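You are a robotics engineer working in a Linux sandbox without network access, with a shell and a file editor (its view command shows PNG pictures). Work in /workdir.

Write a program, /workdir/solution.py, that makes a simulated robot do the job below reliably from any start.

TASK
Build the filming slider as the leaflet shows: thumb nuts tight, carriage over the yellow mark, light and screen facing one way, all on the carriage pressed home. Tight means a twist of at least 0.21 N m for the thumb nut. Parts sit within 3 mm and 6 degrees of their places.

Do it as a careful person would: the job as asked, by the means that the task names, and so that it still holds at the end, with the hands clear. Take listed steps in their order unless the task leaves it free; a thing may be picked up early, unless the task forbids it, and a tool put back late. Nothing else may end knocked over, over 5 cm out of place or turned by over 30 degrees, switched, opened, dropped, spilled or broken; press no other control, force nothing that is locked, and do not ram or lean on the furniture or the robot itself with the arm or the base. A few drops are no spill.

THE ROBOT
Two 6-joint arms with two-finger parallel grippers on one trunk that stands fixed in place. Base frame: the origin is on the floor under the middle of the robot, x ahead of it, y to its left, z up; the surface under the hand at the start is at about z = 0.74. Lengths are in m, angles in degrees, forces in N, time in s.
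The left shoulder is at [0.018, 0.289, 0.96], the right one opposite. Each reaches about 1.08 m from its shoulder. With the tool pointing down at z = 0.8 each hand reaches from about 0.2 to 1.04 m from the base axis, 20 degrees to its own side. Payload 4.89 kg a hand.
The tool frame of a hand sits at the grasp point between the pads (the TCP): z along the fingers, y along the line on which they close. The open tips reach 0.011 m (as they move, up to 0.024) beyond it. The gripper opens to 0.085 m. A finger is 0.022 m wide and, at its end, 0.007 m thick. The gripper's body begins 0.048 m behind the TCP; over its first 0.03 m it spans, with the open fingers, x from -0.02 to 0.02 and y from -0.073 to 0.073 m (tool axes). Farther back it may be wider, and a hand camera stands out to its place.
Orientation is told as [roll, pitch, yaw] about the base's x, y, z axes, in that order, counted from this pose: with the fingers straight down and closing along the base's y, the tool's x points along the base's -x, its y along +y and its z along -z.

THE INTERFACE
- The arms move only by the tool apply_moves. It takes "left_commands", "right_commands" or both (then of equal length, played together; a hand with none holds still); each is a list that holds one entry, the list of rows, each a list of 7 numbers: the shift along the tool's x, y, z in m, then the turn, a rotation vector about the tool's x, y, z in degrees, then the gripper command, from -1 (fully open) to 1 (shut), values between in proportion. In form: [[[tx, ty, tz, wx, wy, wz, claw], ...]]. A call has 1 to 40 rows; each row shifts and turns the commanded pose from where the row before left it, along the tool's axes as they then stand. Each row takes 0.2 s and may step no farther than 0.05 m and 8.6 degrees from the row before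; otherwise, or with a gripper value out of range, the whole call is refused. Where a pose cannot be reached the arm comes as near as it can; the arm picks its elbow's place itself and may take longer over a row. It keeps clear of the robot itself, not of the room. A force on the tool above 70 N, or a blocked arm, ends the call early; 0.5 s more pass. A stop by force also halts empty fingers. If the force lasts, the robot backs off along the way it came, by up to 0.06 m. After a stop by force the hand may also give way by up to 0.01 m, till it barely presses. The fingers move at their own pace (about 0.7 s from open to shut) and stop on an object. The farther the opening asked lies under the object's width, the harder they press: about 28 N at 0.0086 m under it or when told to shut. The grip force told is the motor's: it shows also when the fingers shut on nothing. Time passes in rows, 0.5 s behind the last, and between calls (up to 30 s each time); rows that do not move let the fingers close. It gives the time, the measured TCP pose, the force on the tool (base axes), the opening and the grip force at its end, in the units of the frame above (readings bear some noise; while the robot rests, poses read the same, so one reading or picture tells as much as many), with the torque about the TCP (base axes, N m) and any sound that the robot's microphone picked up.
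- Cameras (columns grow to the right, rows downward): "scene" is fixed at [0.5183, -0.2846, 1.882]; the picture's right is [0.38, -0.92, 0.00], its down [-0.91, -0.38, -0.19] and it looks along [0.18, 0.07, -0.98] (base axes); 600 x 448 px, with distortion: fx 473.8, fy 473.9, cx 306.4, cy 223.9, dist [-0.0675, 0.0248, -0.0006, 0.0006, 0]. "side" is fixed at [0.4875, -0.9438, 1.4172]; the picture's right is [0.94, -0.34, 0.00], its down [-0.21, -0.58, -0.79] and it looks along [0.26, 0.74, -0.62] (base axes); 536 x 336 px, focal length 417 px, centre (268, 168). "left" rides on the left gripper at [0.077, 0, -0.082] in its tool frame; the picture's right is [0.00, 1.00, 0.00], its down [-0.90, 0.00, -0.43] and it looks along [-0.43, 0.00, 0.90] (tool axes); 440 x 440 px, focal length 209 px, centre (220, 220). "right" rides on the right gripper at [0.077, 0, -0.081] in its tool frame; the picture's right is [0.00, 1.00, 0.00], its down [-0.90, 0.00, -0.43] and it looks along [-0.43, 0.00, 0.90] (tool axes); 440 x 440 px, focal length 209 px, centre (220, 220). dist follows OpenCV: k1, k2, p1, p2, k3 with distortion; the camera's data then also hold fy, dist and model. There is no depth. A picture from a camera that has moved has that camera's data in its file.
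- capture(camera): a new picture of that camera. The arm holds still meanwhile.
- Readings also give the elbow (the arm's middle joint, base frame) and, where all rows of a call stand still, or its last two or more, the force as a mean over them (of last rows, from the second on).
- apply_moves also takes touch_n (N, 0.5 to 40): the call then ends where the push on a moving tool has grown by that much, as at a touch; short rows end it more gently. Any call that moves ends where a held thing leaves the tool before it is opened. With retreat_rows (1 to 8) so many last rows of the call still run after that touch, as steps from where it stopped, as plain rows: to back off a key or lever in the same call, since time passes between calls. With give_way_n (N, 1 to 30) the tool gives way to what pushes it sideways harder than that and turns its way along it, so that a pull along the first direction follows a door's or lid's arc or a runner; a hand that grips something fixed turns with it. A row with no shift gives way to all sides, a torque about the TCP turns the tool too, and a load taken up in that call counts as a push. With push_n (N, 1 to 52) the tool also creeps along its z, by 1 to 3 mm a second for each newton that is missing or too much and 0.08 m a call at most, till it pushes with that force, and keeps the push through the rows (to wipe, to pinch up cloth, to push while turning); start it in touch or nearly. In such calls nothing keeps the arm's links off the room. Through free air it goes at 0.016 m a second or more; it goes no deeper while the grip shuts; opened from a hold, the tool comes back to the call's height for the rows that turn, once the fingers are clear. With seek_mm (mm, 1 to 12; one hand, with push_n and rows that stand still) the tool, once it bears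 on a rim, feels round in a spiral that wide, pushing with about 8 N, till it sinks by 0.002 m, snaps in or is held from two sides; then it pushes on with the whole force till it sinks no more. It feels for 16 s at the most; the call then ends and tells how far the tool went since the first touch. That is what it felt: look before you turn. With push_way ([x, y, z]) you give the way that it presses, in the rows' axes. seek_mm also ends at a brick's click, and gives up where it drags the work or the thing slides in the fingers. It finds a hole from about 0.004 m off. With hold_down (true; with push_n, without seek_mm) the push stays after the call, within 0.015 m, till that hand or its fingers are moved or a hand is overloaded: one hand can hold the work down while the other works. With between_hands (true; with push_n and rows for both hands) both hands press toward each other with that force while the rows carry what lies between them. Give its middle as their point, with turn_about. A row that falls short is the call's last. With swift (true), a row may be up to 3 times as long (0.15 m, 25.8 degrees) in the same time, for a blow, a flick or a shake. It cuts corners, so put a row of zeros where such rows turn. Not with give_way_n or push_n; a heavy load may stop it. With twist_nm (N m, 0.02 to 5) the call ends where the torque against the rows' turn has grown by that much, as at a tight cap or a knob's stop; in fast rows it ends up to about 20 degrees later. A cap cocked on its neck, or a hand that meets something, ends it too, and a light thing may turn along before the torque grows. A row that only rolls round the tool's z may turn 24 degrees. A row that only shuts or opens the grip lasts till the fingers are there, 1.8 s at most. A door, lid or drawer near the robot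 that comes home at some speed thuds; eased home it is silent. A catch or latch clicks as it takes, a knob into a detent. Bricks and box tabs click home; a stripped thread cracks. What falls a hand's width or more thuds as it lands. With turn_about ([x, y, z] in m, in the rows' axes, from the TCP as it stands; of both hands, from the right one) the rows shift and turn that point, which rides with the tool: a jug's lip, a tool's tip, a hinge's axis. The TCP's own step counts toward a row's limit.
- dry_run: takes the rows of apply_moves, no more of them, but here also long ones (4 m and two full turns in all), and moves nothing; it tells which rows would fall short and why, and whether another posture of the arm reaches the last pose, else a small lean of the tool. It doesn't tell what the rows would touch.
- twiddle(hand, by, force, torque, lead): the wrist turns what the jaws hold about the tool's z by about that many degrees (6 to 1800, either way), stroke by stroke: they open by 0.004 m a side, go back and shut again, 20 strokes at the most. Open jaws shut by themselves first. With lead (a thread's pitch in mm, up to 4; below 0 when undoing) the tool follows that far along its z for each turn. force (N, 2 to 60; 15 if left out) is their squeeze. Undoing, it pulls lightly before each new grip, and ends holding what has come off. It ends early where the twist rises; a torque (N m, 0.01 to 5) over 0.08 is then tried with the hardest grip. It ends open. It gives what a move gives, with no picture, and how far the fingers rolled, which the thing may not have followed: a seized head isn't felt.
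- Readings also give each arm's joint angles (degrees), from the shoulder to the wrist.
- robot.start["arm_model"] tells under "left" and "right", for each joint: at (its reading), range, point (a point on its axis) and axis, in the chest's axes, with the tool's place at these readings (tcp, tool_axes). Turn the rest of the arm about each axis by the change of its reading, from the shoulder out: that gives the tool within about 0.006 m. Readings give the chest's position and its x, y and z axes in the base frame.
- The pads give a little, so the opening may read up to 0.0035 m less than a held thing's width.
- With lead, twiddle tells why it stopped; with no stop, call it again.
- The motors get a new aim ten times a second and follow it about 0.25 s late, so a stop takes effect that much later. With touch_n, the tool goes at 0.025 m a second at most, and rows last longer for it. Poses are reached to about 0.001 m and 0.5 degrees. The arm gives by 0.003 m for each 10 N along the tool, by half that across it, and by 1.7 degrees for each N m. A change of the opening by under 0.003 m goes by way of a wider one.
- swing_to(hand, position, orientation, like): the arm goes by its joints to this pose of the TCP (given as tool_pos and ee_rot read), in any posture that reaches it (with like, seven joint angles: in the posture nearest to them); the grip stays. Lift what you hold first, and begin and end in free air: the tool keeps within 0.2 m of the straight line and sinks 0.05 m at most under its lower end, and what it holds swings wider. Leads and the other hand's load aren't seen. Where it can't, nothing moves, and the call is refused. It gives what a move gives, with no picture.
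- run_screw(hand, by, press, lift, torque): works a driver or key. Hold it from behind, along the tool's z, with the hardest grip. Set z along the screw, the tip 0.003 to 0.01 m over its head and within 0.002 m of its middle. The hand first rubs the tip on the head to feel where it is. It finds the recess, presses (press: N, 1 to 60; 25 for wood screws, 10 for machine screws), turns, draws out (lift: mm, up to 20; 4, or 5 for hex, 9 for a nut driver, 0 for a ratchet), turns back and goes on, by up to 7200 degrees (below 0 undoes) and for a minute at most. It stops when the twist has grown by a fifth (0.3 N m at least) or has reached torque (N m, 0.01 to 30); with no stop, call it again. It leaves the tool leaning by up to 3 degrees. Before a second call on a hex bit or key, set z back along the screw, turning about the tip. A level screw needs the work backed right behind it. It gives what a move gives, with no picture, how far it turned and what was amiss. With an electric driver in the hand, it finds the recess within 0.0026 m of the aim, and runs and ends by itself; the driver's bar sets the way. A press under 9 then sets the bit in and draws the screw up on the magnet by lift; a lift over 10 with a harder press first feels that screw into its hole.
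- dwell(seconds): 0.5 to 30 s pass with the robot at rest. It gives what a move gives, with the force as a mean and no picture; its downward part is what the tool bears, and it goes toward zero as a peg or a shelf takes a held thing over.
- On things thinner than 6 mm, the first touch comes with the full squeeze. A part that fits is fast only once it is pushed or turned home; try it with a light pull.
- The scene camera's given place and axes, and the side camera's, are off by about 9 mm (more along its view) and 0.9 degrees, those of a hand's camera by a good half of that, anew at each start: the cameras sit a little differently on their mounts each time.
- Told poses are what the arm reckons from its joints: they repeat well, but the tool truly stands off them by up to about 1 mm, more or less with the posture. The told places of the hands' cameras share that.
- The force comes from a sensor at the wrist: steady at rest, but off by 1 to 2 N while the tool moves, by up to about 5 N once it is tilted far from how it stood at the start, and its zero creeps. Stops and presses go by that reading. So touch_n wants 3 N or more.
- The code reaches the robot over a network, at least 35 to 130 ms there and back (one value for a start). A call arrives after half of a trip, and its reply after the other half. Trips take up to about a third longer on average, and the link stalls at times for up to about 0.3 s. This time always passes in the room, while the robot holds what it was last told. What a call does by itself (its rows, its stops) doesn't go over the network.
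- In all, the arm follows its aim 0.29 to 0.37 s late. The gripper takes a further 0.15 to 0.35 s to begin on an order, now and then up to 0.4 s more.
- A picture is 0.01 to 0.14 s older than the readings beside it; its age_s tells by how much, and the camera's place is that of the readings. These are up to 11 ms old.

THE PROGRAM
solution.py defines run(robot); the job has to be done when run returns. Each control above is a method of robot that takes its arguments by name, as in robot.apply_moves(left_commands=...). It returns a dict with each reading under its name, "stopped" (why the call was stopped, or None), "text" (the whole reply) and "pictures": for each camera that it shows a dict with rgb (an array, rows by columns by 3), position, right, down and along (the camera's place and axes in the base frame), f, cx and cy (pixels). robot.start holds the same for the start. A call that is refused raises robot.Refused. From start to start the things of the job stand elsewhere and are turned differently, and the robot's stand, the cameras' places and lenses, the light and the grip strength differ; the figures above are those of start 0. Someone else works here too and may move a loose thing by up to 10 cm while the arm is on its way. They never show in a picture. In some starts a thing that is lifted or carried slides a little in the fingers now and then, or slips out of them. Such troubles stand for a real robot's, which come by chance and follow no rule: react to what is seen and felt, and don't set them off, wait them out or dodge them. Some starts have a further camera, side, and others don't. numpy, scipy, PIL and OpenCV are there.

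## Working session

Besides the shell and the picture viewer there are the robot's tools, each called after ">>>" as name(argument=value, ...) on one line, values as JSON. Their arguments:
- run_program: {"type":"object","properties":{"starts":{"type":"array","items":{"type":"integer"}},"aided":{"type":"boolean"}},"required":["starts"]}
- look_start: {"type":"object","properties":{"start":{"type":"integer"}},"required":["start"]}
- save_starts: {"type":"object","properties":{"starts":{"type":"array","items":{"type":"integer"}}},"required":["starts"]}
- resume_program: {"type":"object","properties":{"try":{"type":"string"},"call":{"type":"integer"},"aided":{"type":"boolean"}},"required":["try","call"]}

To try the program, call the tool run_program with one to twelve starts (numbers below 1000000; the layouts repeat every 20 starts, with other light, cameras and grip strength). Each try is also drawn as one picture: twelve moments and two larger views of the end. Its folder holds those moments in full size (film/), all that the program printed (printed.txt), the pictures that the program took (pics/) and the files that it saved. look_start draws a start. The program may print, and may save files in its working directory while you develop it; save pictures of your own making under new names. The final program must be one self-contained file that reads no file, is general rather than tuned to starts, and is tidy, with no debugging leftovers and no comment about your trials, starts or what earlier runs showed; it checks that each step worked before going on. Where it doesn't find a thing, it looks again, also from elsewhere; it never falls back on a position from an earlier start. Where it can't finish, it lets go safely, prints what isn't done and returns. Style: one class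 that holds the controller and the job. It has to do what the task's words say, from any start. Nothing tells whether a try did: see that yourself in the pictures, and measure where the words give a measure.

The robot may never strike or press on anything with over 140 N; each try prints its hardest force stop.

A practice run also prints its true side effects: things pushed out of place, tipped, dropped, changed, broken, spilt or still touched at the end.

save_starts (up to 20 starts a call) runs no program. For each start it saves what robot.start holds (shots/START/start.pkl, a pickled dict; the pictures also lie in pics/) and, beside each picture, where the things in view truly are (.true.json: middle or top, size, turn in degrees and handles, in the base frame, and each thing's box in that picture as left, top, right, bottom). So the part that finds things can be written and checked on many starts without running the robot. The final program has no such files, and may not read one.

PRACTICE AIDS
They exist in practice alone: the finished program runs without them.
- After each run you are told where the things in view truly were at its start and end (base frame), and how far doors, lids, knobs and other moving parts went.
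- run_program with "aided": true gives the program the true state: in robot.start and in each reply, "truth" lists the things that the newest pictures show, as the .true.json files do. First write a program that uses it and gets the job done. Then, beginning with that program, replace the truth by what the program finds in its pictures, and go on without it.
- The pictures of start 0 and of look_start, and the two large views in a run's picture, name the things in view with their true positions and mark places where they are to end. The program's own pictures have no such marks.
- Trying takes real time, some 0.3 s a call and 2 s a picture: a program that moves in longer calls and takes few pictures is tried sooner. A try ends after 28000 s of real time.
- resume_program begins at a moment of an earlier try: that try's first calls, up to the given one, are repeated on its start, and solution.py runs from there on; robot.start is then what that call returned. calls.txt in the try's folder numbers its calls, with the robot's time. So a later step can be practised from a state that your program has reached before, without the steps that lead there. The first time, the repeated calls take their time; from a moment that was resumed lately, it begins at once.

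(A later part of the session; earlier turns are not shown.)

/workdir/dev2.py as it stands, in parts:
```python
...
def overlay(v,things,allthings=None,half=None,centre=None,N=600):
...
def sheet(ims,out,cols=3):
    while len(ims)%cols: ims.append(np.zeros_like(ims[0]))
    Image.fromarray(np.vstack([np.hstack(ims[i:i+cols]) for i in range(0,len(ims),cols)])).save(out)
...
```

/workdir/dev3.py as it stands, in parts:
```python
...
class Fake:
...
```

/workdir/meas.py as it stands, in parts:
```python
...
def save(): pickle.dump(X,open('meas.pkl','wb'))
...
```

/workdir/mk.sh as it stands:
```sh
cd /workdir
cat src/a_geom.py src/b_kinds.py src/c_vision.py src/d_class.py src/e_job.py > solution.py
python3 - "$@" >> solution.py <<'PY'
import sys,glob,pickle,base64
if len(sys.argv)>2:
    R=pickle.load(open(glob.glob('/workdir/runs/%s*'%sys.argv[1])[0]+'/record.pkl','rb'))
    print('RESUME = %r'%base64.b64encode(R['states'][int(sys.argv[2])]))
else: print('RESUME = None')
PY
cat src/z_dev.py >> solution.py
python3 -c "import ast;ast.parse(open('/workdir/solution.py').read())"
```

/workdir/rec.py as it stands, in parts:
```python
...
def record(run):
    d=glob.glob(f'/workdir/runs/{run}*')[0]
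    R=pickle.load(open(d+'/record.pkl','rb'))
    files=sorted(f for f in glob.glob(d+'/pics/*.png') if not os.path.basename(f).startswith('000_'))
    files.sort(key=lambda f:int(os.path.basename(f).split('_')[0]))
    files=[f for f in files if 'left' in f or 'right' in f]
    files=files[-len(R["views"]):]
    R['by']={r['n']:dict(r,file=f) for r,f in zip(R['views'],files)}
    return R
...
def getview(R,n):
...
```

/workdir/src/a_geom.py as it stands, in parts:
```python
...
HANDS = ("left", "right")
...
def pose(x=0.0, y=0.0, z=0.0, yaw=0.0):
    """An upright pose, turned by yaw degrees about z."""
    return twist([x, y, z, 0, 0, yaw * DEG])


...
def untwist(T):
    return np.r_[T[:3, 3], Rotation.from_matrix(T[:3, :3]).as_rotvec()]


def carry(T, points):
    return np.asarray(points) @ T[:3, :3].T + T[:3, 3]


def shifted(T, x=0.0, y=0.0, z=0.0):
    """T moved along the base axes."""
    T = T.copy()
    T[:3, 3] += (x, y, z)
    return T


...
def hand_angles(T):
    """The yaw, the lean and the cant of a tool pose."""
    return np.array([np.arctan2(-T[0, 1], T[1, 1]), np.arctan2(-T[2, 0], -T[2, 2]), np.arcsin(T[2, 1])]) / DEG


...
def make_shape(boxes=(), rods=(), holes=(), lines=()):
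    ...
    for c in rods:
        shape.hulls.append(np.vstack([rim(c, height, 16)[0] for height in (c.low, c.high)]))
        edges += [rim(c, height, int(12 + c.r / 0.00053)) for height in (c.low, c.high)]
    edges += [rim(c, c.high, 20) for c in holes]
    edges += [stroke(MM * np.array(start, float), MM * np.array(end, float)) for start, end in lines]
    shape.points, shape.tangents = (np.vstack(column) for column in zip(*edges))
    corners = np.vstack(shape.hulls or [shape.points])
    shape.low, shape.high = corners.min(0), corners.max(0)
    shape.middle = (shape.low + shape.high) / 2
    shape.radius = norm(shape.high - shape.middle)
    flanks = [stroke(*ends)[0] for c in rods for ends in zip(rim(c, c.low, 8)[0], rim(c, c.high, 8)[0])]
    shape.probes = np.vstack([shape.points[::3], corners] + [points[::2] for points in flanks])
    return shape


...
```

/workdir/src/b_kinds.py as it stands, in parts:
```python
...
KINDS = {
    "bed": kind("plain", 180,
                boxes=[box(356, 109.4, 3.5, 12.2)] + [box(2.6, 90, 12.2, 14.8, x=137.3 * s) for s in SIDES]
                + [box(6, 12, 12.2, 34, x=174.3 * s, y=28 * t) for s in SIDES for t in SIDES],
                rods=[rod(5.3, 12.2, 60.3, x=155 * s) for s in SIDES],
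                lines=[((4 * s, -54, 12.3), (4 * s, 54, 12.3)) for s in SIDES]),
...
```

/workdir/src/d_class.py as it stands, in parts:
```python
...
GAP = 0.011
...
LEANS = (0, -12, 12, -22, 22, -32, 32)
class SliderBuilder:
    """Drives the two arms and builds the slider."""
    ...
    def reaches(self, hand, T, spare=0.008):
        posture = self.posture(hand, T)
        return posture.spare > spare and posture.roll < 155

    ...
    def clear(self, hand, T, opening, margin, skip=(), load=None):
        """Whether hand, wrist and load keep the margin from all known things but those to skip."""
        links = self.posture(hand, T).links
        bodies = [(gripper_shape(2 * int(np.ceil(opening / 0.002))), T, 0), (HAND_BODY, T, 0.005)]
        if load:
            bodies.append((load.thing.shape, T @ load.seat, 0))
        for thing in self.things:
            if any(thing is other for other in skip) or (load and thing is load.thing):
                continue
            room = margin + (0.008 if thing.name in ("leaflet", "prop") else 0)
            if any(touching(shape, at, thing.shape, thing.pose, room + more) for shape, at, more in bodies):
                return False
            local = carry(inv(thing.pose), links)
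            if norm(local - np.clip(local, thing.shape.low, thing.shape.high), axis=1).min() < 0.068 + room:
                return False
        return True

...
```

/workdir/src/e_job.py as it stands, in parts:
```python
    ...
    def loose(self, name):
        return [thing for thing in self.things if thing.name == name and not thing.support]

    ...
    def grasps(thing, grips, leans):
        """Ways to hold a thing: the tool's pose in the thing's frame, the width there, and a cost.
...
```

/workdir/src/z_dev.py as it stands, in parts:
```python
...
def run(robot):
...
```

```bash
cd /workdir; grep -E "^(facing|found (phone|light)|STEP (phone|light|bar))" runs/017_start1/log.txt; echo; for s in 0 6 4; do echo "== $s"; grep -E "^(STEP|hover|down|pressed|MISHAP|SLID|grasped|calibrated)" runs/017_start$s/log.txt | cut -c1-120 | awk '/^STEP/{buf=""} {buf=buf"\n"$0} /does not go on/{print buf; exit}' ; done
```

```text
found phone 0.528
facing 4.226
found light 0.479
facing -2.128
STEP phone right (88.74 8.539e-13 -8.379e-12) 3.746
facing 0.579
STEP bar left (82.1 -7.438e-12 -1.253e-12) 12.67
STEP light left (42.28 3.634e-13 -5.737e-13) 2.883
facing 0.4618

== 0

STEP saddle left (-1.506 32 -4.832e-13) 45.07
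grasped 0.03 [-0.71 1.20 0.00 | 0.00 0.00 -0.64] [-0.40 0.05 0.77 | -0.30 -0.17 -0.82]
hover [-0.16 0.02 66.90 | -0.03 -0.08 -0.01]
hover [0.20 -0.19 55.55 | -0.02 -0.06 -0.13]
down [-0.04 -0.92 49.35 | -0.02 -0.06 -0.13] ()
pressed False 12.8 [-0.37 -1.22 49.36 | -0.53 0.02 -0.09] ()
hover [0.28 0.27 55.74 | -0.01 -0.05 0.38]
down [0.03 -0.45 49.54 | -0.01 -0.06 -0.12] ()
pressed False 15 [-0.28 -0.59 49.57 | -0.62 0.36 0.01] ()
hover [0.70 0.01 54.73 | 0.29 -0.23 -0.14]
down [-0.47 0.47 49.47 | 0.08 0.19 -0.10] ()
pressed False 18.3 [-0.86 -0.01 49.79 | -0.91 -0.00 0.40] ()
hover [0.90 0.15 52.09 | 0.40 -0.22 -0.17]
down [0.47 -0.17 49.32 | -0.20 0.03 -0.12] ()
pressed False 17.3 [0.18 -0.46 49.32 | -1.11 0.35 -0.14] ()
hover [0.58 0.28 52.59 | -0.09 0.04 -0.11]
down [-0.49 -1.15 49.39 | 0.40 0.30 0.33] ()
pressed False 21.7 [-0.41 -1.59 49.30 | -0.60 0.20 0.48] ()
hover [0.46 0.93 50.49 | 0.71 -0.13 -0.19]
down [-0.25 0.33 50.06 | -0.09 0.03 0.31] ()
pressed False 23.5 [-0.53 -0.37 50.01 | -1.20 0.43 0.44] ()
MISHAP the saddle does not go on
== 6

STEP saddle right (-6.102 1.384e-12 1.177e-12) 7.116
grasped 0.03 [0.31 -0.06 0.00 | 0.00 0.00 -0.06] [-0.01 -0.27 -0.30 | -0.20 0.30 -0.08]
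hover [-0.97 0.10 65.74 | -0.11 0.20 0.05]
hover [-0.74 -0.10 56.40 | -0.30 -0.31 0.01]
down [-0.05 0.42 33.80 | 0.30 0.09 0.01] ()
pressed False 13.1 [-0.09 0.12 33.70 | 0.30 0.19 0.01] ()
hover [0.21 -0.38 41.57 | -0.28 -0.32 0.05]
down [-0.01 0.31 33.57 | -0.28 -0.32 0.05] ()
pressed False 15.1 [-0.05 0.01 33.57 | -0.28 -0.22 0.05] ()
hover [-0.32 0.45 42.19 | -0.06 0.18 -0.45]
down [-0.11 -0.13 33.99 | -0.06 0.18 0.05] ()
pressed False 18.4 [-0.05 -0.58 33.89 | -0.16 0.28 0.05] ()
hover [-0.62 0.35 41.64 | 0.33 -0.22 0.05]
down [0.26 0.76 33.84 | 0.13 0.18 -0.15] ()
pressed False 17.1 [0.38 0.26 33.74 | 0.13 -0.02 -0.25] ()
hover [0.05 1.08 41.17 | -0.07 0.19 0.02]
down [0.02 -0.47 33.77 | 0.03 0.09 0.02] ()
pressed False 23.4 [0.13 -0.67 33.67 | -0.17 0.09 0.02] ()
hover [0.18 0.28 37.78 | -0.06 -0.22 0.06]
down [0.22 1.28 33.68 | -0.06 0.08 -0.04] ()
pressed False 24.4 [0.04 0.37 33.69 | -0.26 0.08 -0.14] ()
MISHAP the saddle does not go on
== 4

STEP clamp right (3.667 6.701e-14 -1.331e-13) 5.836
grasped 0.0299 [-0.60 0.51 0.00 | -0.00 0.00 -0.22] [-0.12 0.35 0.03 | -0.20 -0.00 -0.09]
hover [-0.32 0.07 41.98 | 0.08 -0.01 -0.19]
hover [-0.84 0.09 33.05 | 0.09 -0.02 -0.15]
down [0.06 0.34 9.95 | -0.21 -0.22 0.15] ()
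pressed False 14.4 [0.21 -0.10 9.95 | -0.31 -0.12 0.15] ()
hover [-0.03 0.19 18.03 | 0.19 -0.02 -0.27]
down [-0.06 -0.11 9.93 | -0.01 0.48 0.23] ()
pressed False 15.1 [-0.01 -0.31 9.93 | -0.01 0.58 0.23] ()
hover [-0.41 -0.10 17.93 | -0.20 -0.21 -0.24]
down [-1.41 -0.39 9.93 | -0.20 -0.21 -0.24] ()
pressed False 17.5 [-1.21 -0.49 9.93 | -0.20 -0.21 -0.14] ()
hover [-0.56 -0.22 17.60 | 0.21 0.29 0.31]
down [0.14 -0.05 10.19 | -0.09 0.09 -0.29] ()
pressed False 17.8 [0.20 -0.11 10.09 | 0.01 0.39 -0.29] ()
hover [0.06 0.60 14.93 | -0.19 -0.11 0.09]
down [-0.03 0.03 10.33 | 0.11 0.09 0.09] ()
pressed False 23.6 [0.04 -0.16 10.23 | -0.09 0.39 0.09] ()
hover [0.17 -0.86 11.40 | 0.01 -0.11 0.01]
down [0.25 0.48 10.10 | 0.11 0.19 0.01] ()
pressed False 22.1 [0.29 -0.07 10.00 | 0.01 0.29 0.02] ()
MISHAP the clamp does not go on
```

```bash
cd /workdir && for s in 6 4 0; do echo "== $s"; cut -c1-170 runs/017_start$s/log.txt | awk '/^STEP/{buf=""} {buf=buf"\n"$0} /does not go on/{print buf; exit}' | grep -E "look|^down|^pressed|^hold|^bed" | head -24 | tr '\n' ' ' | cut -c1-1500; echo; done
```

```text
== 6
   #32 look right     #34 look right     #39 look right     #43 look right  hold 0.9559 [0.05 -0.04 0.04 | -0.00 0.01 0.01] bed [-0.92 0.10 0.45 | -0.01 -0.00 0.03] (0.8991 229)    #45 look right  hold 0.9655 [0.07 -0.03 0.06 | -0.00 0.01 0.00] bed [-0.41 0.20 -0.20 | -0.03 -0.00 0.04] (0.858 227) down [-0.05 0.42 33.80 | 0.30 0.09 0.01] () pressed False 13.1 [-0.09 0.12 33.70 | 0.30 0.19 0.01] ()    #55 look right  hold 0.965 [0.02 -0.03 0.02 | -0.00 0.01 -0.01] bed [-0.03 0.06 0.01 | -0.02 -0.01 -0.03] (0.8383 210) down [-0.01 0.31 33.57 | -0.28 -0.32 0.05] () pressed False 15.1 [-0.05 0.01 33.57 | -0.28 -0.22 0.05] ()    #65 look right  hold 0.9615 [-0.05 0.03 -0.03 | -0.00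 0.00 0.00] bed [-0.41 -0.08 -0.05 | -0.00 -0.00 -0.01] (0.8384 197) down [-0.11 -0.13 33.99 | -0.06 0.18 0.05] () pressed False 18.4 [-0.05 -0.58 33.89 | -0.16 0.28 0.05] ()    #78 look right  hold 0.9651 [-0.01 -0.00 -0.01 | -0.00 0.00 0.01] bed [0.34 0.16 -0.22 | -0.01 -0.00 -0.01] (0.8125 210) 

== 4
   #228 look right     #230 look right     #235 look right     #239 look right  hold 0.9609 [-0.06 0.05 -0.03 | 0.00 -0.01 0.02] bed [-0.56 0.03 1.17 | -0.01 -0.01 0.02] (0.8485 207)    #241 look right  hold 0.9609 [-0.02 0.03 -0.02 | 0.00 -0.01 0.01] bed [-0.74 -0.01 1.00 | 0.01 -0.02 -0.05] (0.7401 188) down [0.06 0.34 9.95 | -0.21 -0.22 0.15] () pressed False 14.4 [0.21 -0.10 9.95 | -0.31 -0.12 0.15] ()    #255 look right  hold 0.9514 [0.04 -0.02 0.02 | 0.00 0.00 -0.03] bed [-0.32 0.41 0.68 | 0.01 -0.02 -0.04] (0.9698 130) down [-0.06 -0.11 9.93 | -0.01 0.48 0.23] () pressed False 15.1 [-0.01 -0.31 9.93 | -0.01 0.58 0.23] ()    #265 look right  hold 0.9599 [0.02 0.05 0.01 | 0.00 -0.00 -0.01] bed [-0.10 0.02 0.80 | 0.02 -0.02 -0.03] (0.9747 118) down [-1.41 -0.39 9.93 | -0.20 -0.21 -0.24] () pressed False 17.5 [-1.21 -0.49 9.93 | -0.20 -0.21 -0.14] ()    #278 look right  hold 0.9609 [0.02 -0.01 0.01 | -0.00 0.00 -0.01] bed [0.43 0.10 0.72 | 0.02 -0.01 -0.03] (0.9795 128) 

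== 0
   #33 look left     #35 look left     #40 look left     #44 look left  hold 0.9187 [0.01 0.01 0.03 | 0.00 0.00 0.02] bed [0.20 0.02 -0.71 | -0.04 0.00 0.11] (0.7092 426)    #46 look left  hold 0.9229 [-0.00 0.02 0.01 | -0.00 0.01 0.00] bed [0.02 -0.58 -0.30 | -0.04 0.03 0.13] (0.7192 370) down [-0.04 -0.92 49.35 | -0.02 -0.06 -0.13] () pressed False 12.8 [-0.37 -1.22 49.36 | -0.53 0.02 -0.09] ()    #63 look left  hold 0.9141 [-0.01 0.01 -0.01 | -0.00 0.01 -0.00] bed [0.16 -0.03 -0.27 | -0.04 0.03 -0.01] (0.7371 372) down [0.03 -0.45 49.54 | -0.01 -0.06 -0.12] () pressed False 15 [-0.28 -0.59 49.57 | -0.62 0.36 0.01] ()    #79 look left  hold 0.9334 [-0.01 0.04 -0.02 | -0.00 0.00 -0.00] bed [0.11 0.06 -0.51 | -0.04 0.02 0.02] (0.7197 364) down [-0.47 0.47 49.47 | 0.08 0.19 -0.10] () pressed False 18.3 [-0.86 -0.01 49.79 | -0.91 -0.00 0.40] ()    #94 look left  hold 0.9251 [-0.02 -0.02 -0.03 | 0.00 0.01 -0.02] bed [0.01 0.16 -0.30 | -0.03 0.04 -0.06] (0.7053 351) 
```

```bash
cd /workdir && python3 rec.py 017_start6 39 45 55 half=70 c=220,255 N=480 && cp v/r.png v/r1.png && python3 rec.py 017_start4 235 241 255 half=70 c=220,255 N=480 && cp v/r.png v/r2.png && python3 rec.py 017_start0 40 46 63 half=110 c=220,235 N=480 && python3 -c "
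from PIL import Image; import numpy as np
Image.fromarray(np.vstack([np.array(Image.open('/workdir/v/%s.png'%n)) for n in ('r1','r2','r')])).save('/workdir/v/a.png')"
```

```text
(no output)
```

View /workdir/v/a.png

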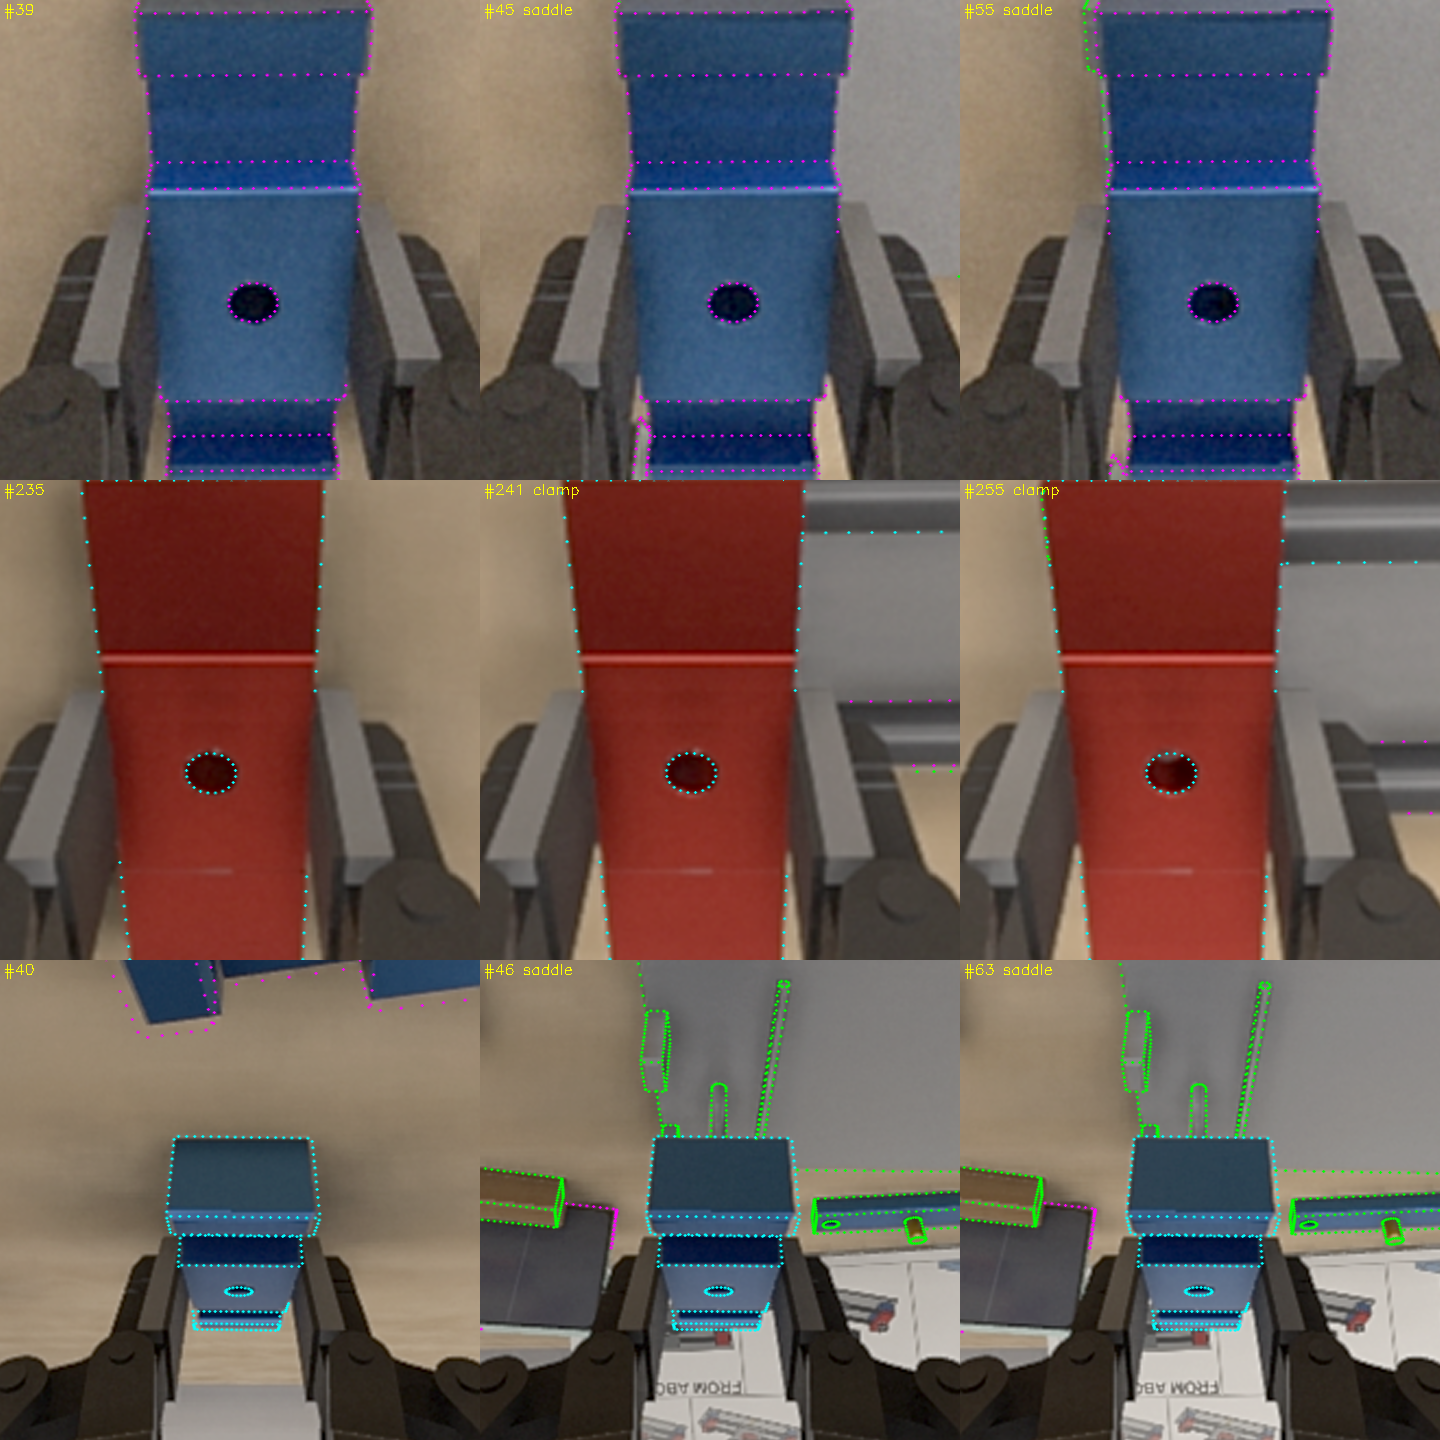

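```bash
cd /workdir && for s in 1 17; do grep -E "look|STEP|REGRIP" runs/017_start$s/log.txt | awk '/STEP phone/{p=1} p' | tr -d '\n' | sed 's/  */ /g' | cut -c1-900; echo; done; ls runs/017_start1/film
```

```text
STEP phone right (88.74 8.539e-13 -8.379e-12) 3.746 #409 look right #411 look right #413 look right #418 look right #422 look right #424 look right #438 look right STEP bar left (82.1 -7.438e-12 -1.253e-12) 12.67 #441 look left #443 look left #448 look left #452 look left #454 look left #466 look left STEP light left (42.28 3.634e-13 -5.737e-13) 2.883 #468 look left #470 look left #472 look left #477 look left #481 look left #483 look left #490 look left STEP microphone left (-4.587e-27 12 7.086e-13) 16.61 #492 look left #494 look left #499 look left #503 look left #505 look left #514 look left STEP windscreen right (40 -5.667e-13 1.301e-12) 5.785 #517 look right #519 look right #524 look right #528 look right #530 look right #540 look right REGRIP 1.42 right (3.898 50 0) 0.05 #542 look right #546 look right #550 look right 

STEP phone right (65.06 2.413e-14 -2.268e-12) 3.422 #368 look right #370 look right #372 look right #377 look right #381 look right #383 look right #398 look right STEP bar right (-97.14 -3.452e-12 1.4e-12) 4.094 #400 look right #402 look right #407 look right #411 look right #413 look right #426 look right STEP light left (-81.05 1.658e-12 6.269e-12) 5.947 #429 look left #431 look left #433 look left #438 look left #442 look left #444 look left #453 look left STEP microphone left (-3.314e-26 -4.2e-14 4.064e-13) 7.87 #455 look left #457 look left #462 look left #466 look left #468 look left #479 look left STEP windscreen right (40 3.138e-13 4.558e-13) 8.061 #482 look right #484 look right #489 look right #493 look right #495 look right #505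 look right REGRIP 1.552 right (-0.9699 50 0) 0.05 #507 look right #511 look right #515 look right 

00_0s.png
01_39s.png
02_98s.png
03_148s.png
04_215s.png
05_305s.png
06_382s.png
07_531s.png
08_902s.png
09_1216s.png
10_1351s.png
11_1544s.png
```

```bash
cd /workdir && python3 rec.py 017_start1 409 438 542 raw=1 N=420 && cp v/r.png v/r1.png && python3 rec.py 017_start17 368 398 507 raw=1 N=420 && python3 -c "
from PIL import Image; import numpy as np
Image.fromarray(np.vstack([np.array(Image.open('/workdir/v/%s.png'%n)) for n in ('r1','r')])).save('/workdir/v/a.png')"
```

```text
Traceback (most recent call last):
  File "/workdir/rec.py", line 29, in <module>
    v,things=getview(R,int(n))
             ~~~~~~~^^^^^^^^^^
  File "/workdir/rec.py", line 15, in getview
    r=R['by'][n]; rgb=np.array(Image.open(r['file']).convert('RGB'))
      ~~~~~~~^^^
KeyError: 409
```

View /workdir/v/a.png

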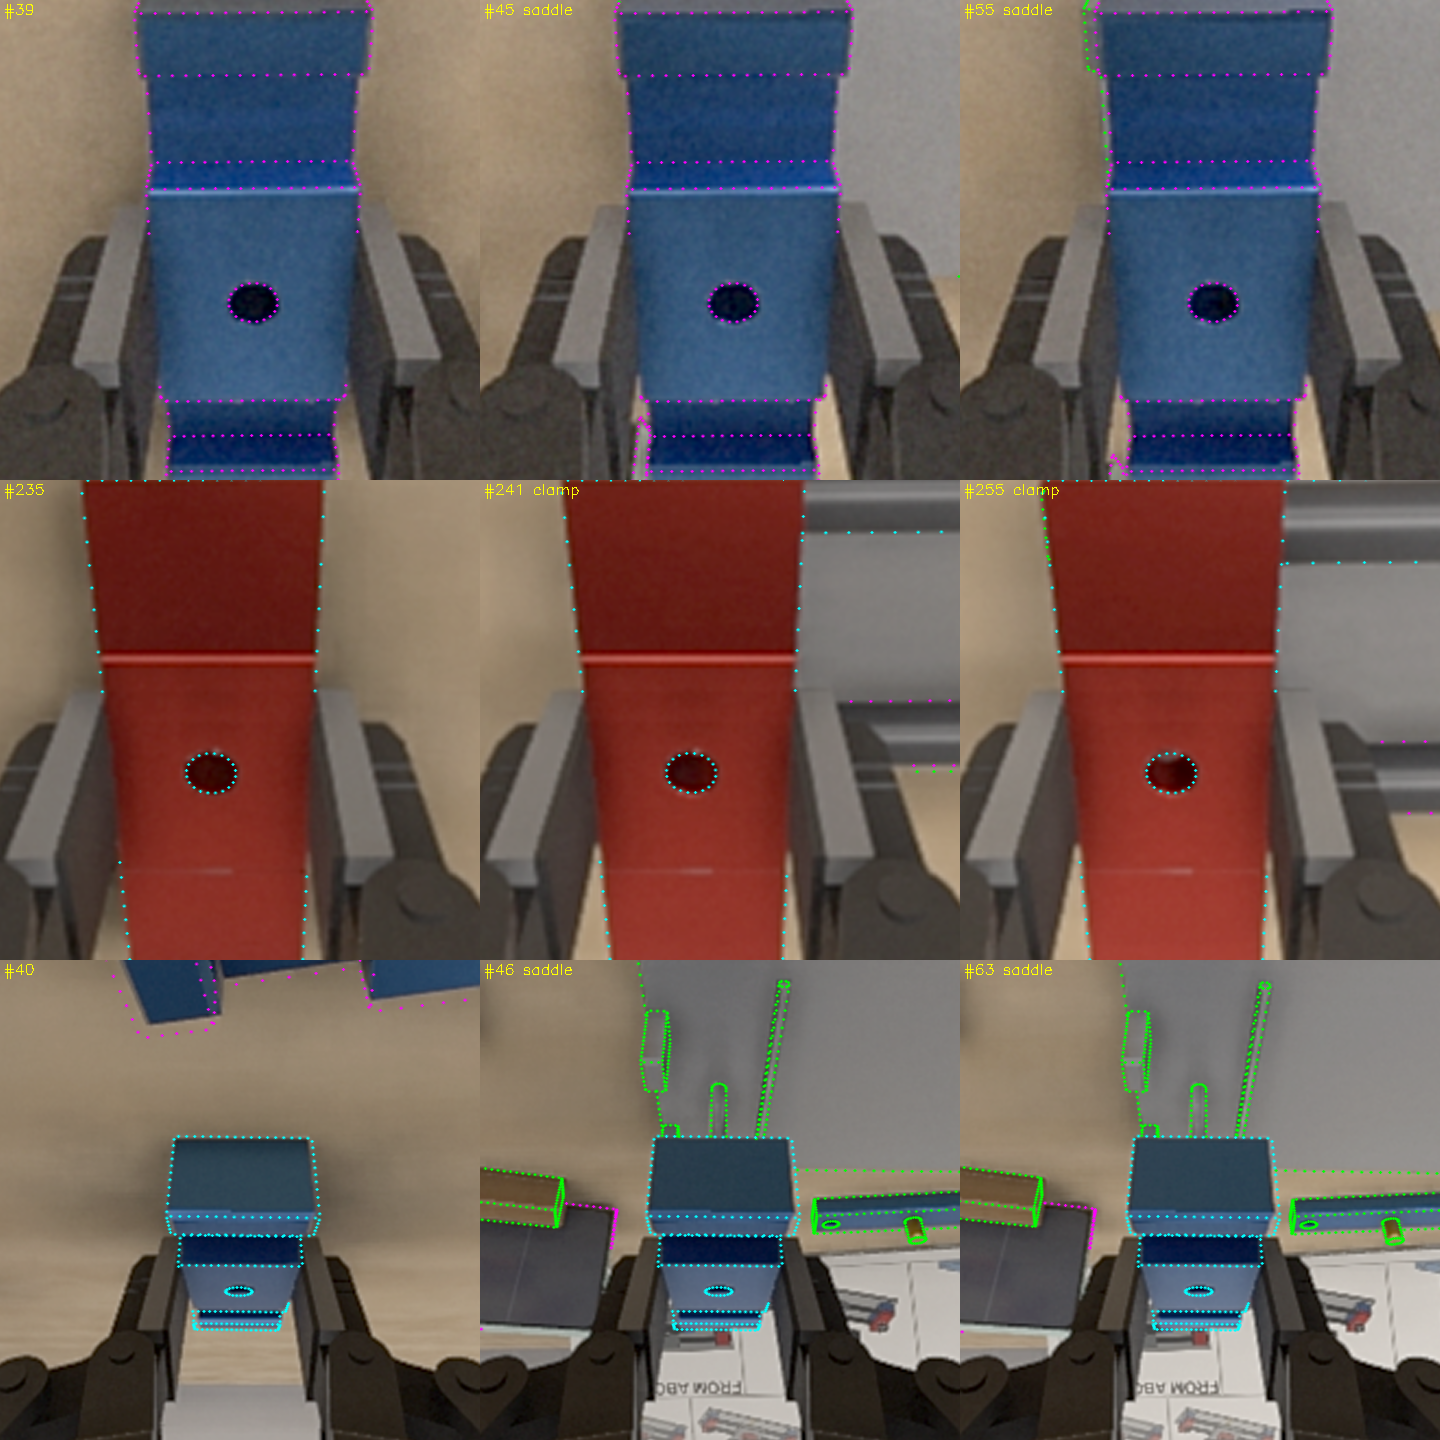

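View /workdir/runs/017_start1/film/11_1544s.png

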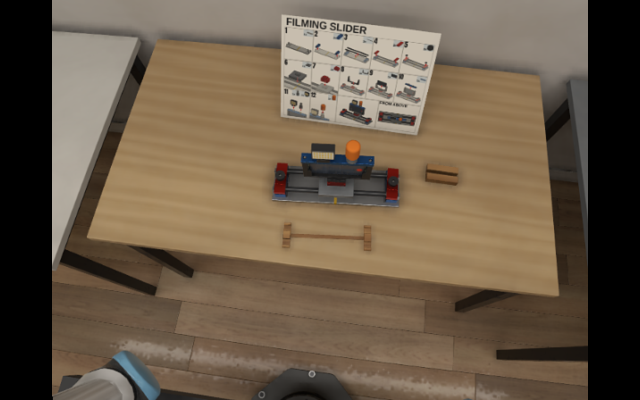

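```bash
cd /workdir && ls runs/017_start1/pics | wc -l; ls runs/017_start1/pics | sort -n | tail -5; grep -c "look" runs/017_start1/log.txt; python3 -c "
from PIL import Image; import glob, numpy as np
ims=[]
for s in (1,17,5,13,6):
    f=sorted(glob.glob('/workdir/runs/017_start%d/film/*'%s))[-1]
    ims.append(np.array(Image.open(f).convert('RGB').crop((220,70,440,250)).resize((440,360),Image.LANCZOS)))
ims.append(ims[0]*0)
Image.fromarray(np.vstack([np.hstack(ims[:3]),np.hstack(ims[3:])])).save('/workdir/v/a.png')"
```

```text
264
595_right.png
599_right.json
599_right.png
603_right.json
603_right.png
128
```

View /workdir/v/a.png

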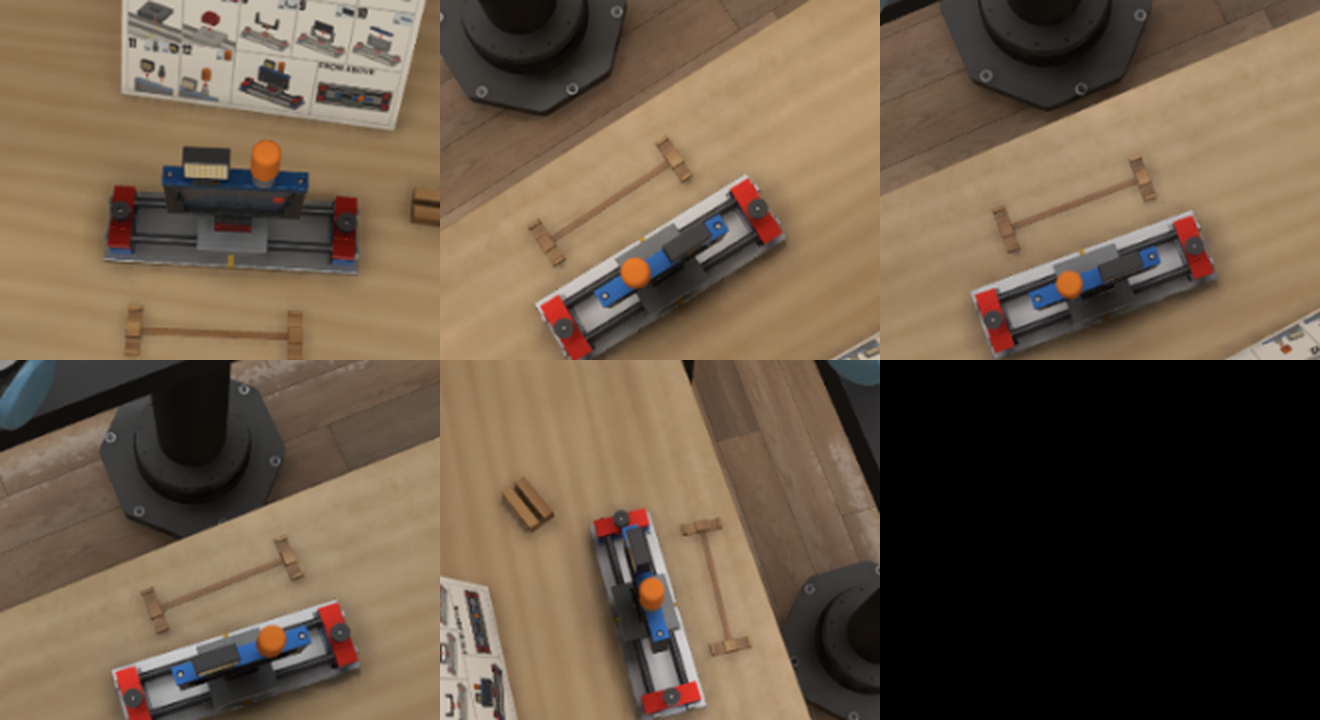

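```bash
cd /workdir && sed -i "s#d=glob.glob(f'/workdir/runs/{run}\*')\[0\]#d=sorted(glob.glob(f'/workdir/runs/{run}*'))[0]#" rec.py && sed -i "s#glob.glob('/workdir/runs/%s\*'%sys.argv\[1\])\[0\]#sorted(glob.glob('/workdir/runs/%s*'%sys.argv[1]))[0]#" mk.sh && python3 rec.py 017_start1 409 438 542 raw=1 N=420 && cp v/r.png v/r1.png && python3 rec.py 017_start17 368 398 507 raw=1 N=420 && python3 -c "
from PIL import Image; import numpy as np
Image.fromarray(np.vstack([np.array(Image.open('/workdir/v/%s.png'%n)) for n in ('r1','r')])).save('/workdir/v/a.png')"
```

```text
(no output)
```

View /workdir/v/a.png

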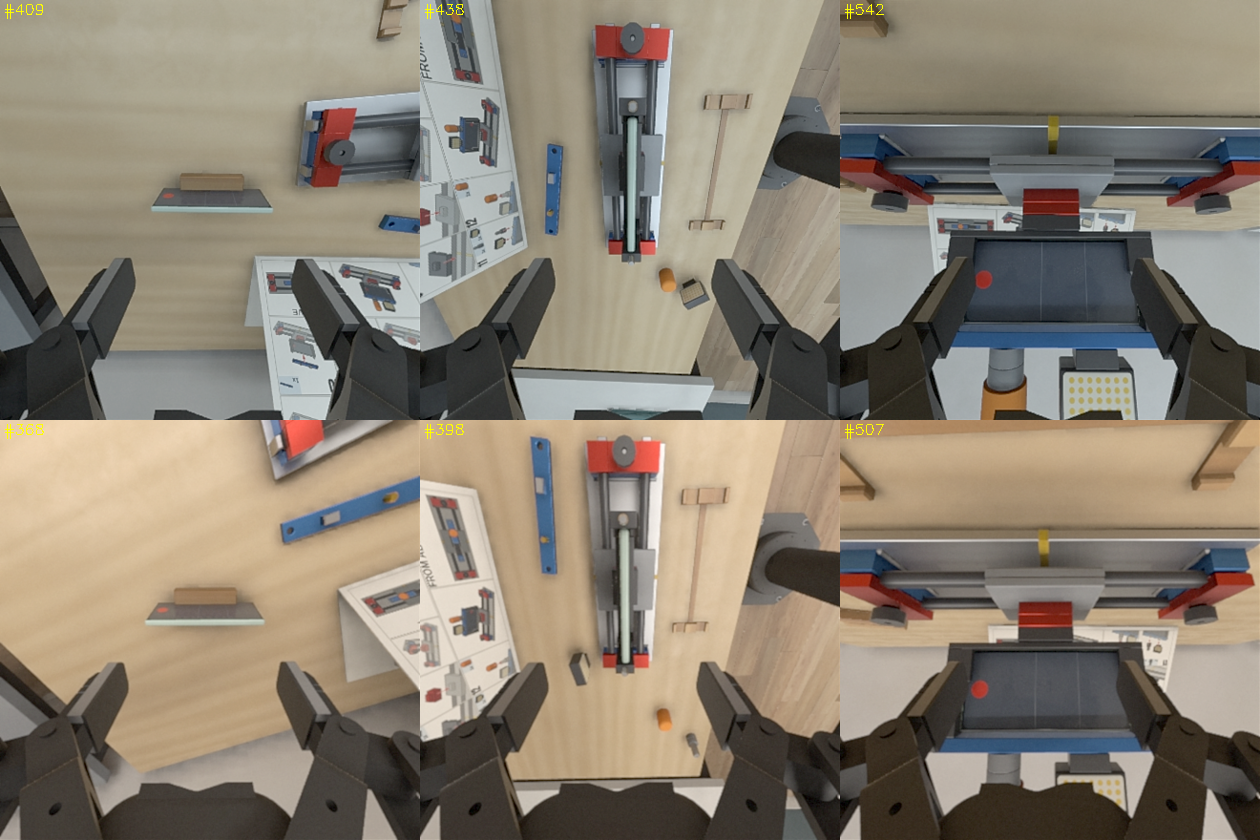

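```bash
cd /workdir && cat > st.py <<'EOF'
__name__='x'
exec(open('/workdir/rec.py').read())
def state(run,call=None):
    R=record(run); n=int(run.split('start')[1])
    call=max(R['states']) if call is None else call
    b=SliderBuilder(Fake(n)); b.note=lambda *a:None
    b.__dict__.update({k:v for k,v in pickle.loads(R['states'][call]).items() if k!='note'})
    for t in b.things+b.lost: t.shape=KINDS[t.name].shape
    return b,R
EOF
cat > t22.py <<'EOF'
exec(open('st.py').read())
b,R=state('017_start9')
t=b.loose('bar')[0]
print('bar',untwist(inv(b.bed.pose)@t.pose)); 
for o in b.things:
    if not o.support: print(o.name,untwist(inv(b.bed.pose)@o.pose))
k=KINDS['bar']
for g in b.grasps(t,[*k.grips,*k.spare],LEANS+(-45,45)):
    for hand in HANDS:
        T=t.pose@g.pose
        if not b.reaches(hand,T): continue
        why=set()
        allt=b.things
        for o in allt:
            if o is t: continue
            b.things=[o]
            if not all(b.clear(hand,shifted(T,z=z),g.width+GAP,0.001) for z in np.linspace(0,.043,4)): why.add(o.name)
        b.things=allt
        if len(why)<=1: print(hand,g.key,hand_angles(T),why)
EOF
python3 t22.py
```

```text
bar [ 0.07  0.09 -0.    0.    0.    0.01]
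bed [0. 0. 0. 0. 0. 0.]
leaflet [0.1  0.13 0.   1.05 0.   0.  ]
prop [ 0.1   0.13  0.    0.   -0.    0.  ]
bar [ 0.07  0.09 -0.    0.    0.    0.01]
windscreen [-0.27  0.23  0.   -0.    0.    1.41]
light [-0.15  0.13 -0.    0.   -0.   -1.78]
microphone [-0.32  0.05  0.    0.    0.    1.57]
rack [-0.03 -0.13  0.    0.    0.    3.12]
stand [0.29 0.07 0.   0.   0.   0.03]
right (1, 0, -12) [  0.57 -12.     0.  ] {'prop'}
left (1, 0, 12) [ 0.57 12.    0.  ] {'phone'}
right (1, 0, 12) [ 0.57 12.    0.  ] {'phone'}
left (1, 180, -12) [-179.43  -12.     -0.  ] {'phone'}
right (3, 0, 12) [-89.43  12.     0.  ] {'prop'}
right (3, 180, -12) [ 90.57 -12.    -0.  ] {'prop'}
```

```bash
cd /workdir && python3 - <<'EOF'
p='src/d_class.py'; s=open(p).read()
s=s.replace('''            local = carry(inv(thing.pose), links)
            if norm(local - np.clip(local, thing.shape.low, thing.shape.high), axis=1).min() < 0.068 + room:
                return False
''','''            local = carry(inv(thing.pose), links)[:, None]
            if norm(local - np.clip(local, *thing.shape.bounds), axis=2).min() < 0.068 + room:
                return False
''')
open(p,'w').write(s)
p='src/a_geom.py'; s=open(p).read()
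s=s.replace('''    shape.middle = (shape.low + shape.high) / 2
''','''    shape.bounds = np.array([hull.min(0) for hull in shape.hulls]), np.array([hull.max(0) for hull in shape.hulls])
    shape.middle = (shape.low + shape.high) / 2
''')
open(p,'w').write(s)
EOF
python3 t22.py; cat > t23.py <<'EOF'
exec(open('st.py').read())
ims=[]
for run in sys.argv[1:]:
    b,R=state(run); ns=sorted(R['by'])
    L=[t for t in b.things if t.name=='leaflet']
    print(run,untwist(inv(b.bed.pose)@L[0].pose))
    v,things=getview(R,ns[10]); ims.append(overlay(v,L,L,half=220,centre=np.array([220,220]),N=340))
sheet(ims,'v/a.png',4)
EOF
python3 t23.py 017_start9 017_start0 017_start1 017_start4 017_start5 017_start6 017_start13 017_start17
```

```text
bar [ 0.07  0.09 -0.    0.    0.    0.01]
bed [0. 0. 0. 0. 0. 0.]
leaflet [0.1  0.13 0.   1.05 0.   0.  ]
prop [ 0.1   0.13  0.    0.   -0.    0.  ]
bar [ 0.07  0.09 -0.    0.    0.    0.01]
windscreen [-0.27  0.23  0.   -0.    0.    1.41]
light [-0.15  0.13 -0.    0.   -0.   -1.78]
microphone [-0.32  0.05  0.    0.    0.    1.57]
rack [-0.03 -0.13  0.    0.    0.    3.12]
stand [0.29 0.07 0.   0.   0.   0.03]
right (0, 0, 0) [-89.43  -0.     0.  ] {'bed'}
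right (0, 180, 0) [90.57  0.   -0.  ] {'bed'}
left (1, 0, 0) [0.57 0.   0.  ] {'phone'}
right (1, 0, 0) [0.57 0.   0.  ] {'phone'}
right (1, 0, -12) [  0.57 -12.     0.  ] set()
left (1, 0, 12) [ 0.57 12.    0.  ] {'phone'}
right (1, 0, 12) [ 0.57 12.    0.  ] {'phone'}
left (1, 180, 0) [-179.43   -0.     -0.  ] {'leaflet'}
left (1, 180, -12) [-179.43  -12.     -0.  ] {'phone'}
right (3, 0, 0) [-89.43  -0.     0.  ] {'clamp'}
right (3, 0, 12) [-89.43  12.     0.  ] {'prop'}
right (3, 180, 0) [90.57  0.   -0.  ] {'clamp'}
right (3, 180, -12) [ 90.57 -12.    -0.  ] {'prop'}
017_start9 [0.1  0.13 0.   1.05 0.   0.  ]
017_start0 [0.06 0.18 0.   1.04 0.1  0.18]
017_start1 [ 0.02  0.21  0.    1.05 -0.06 -0.1 ]
017_start4 [ 0.03  0.23 -0.    1.05 -0.05 -0.1 ]
017_start5 [-0.15  0.18  0.    1.05  0.07  0.12]
017_start6 [-0.1   0.25  0.    1.05 -0.01 -0.01]
017_start13 [-0.07  0.23  0.    1.05 -0.05 -0.08]
017_start17 [-0.09  0.24  0.    1.05 -0.03 -0.05]
```

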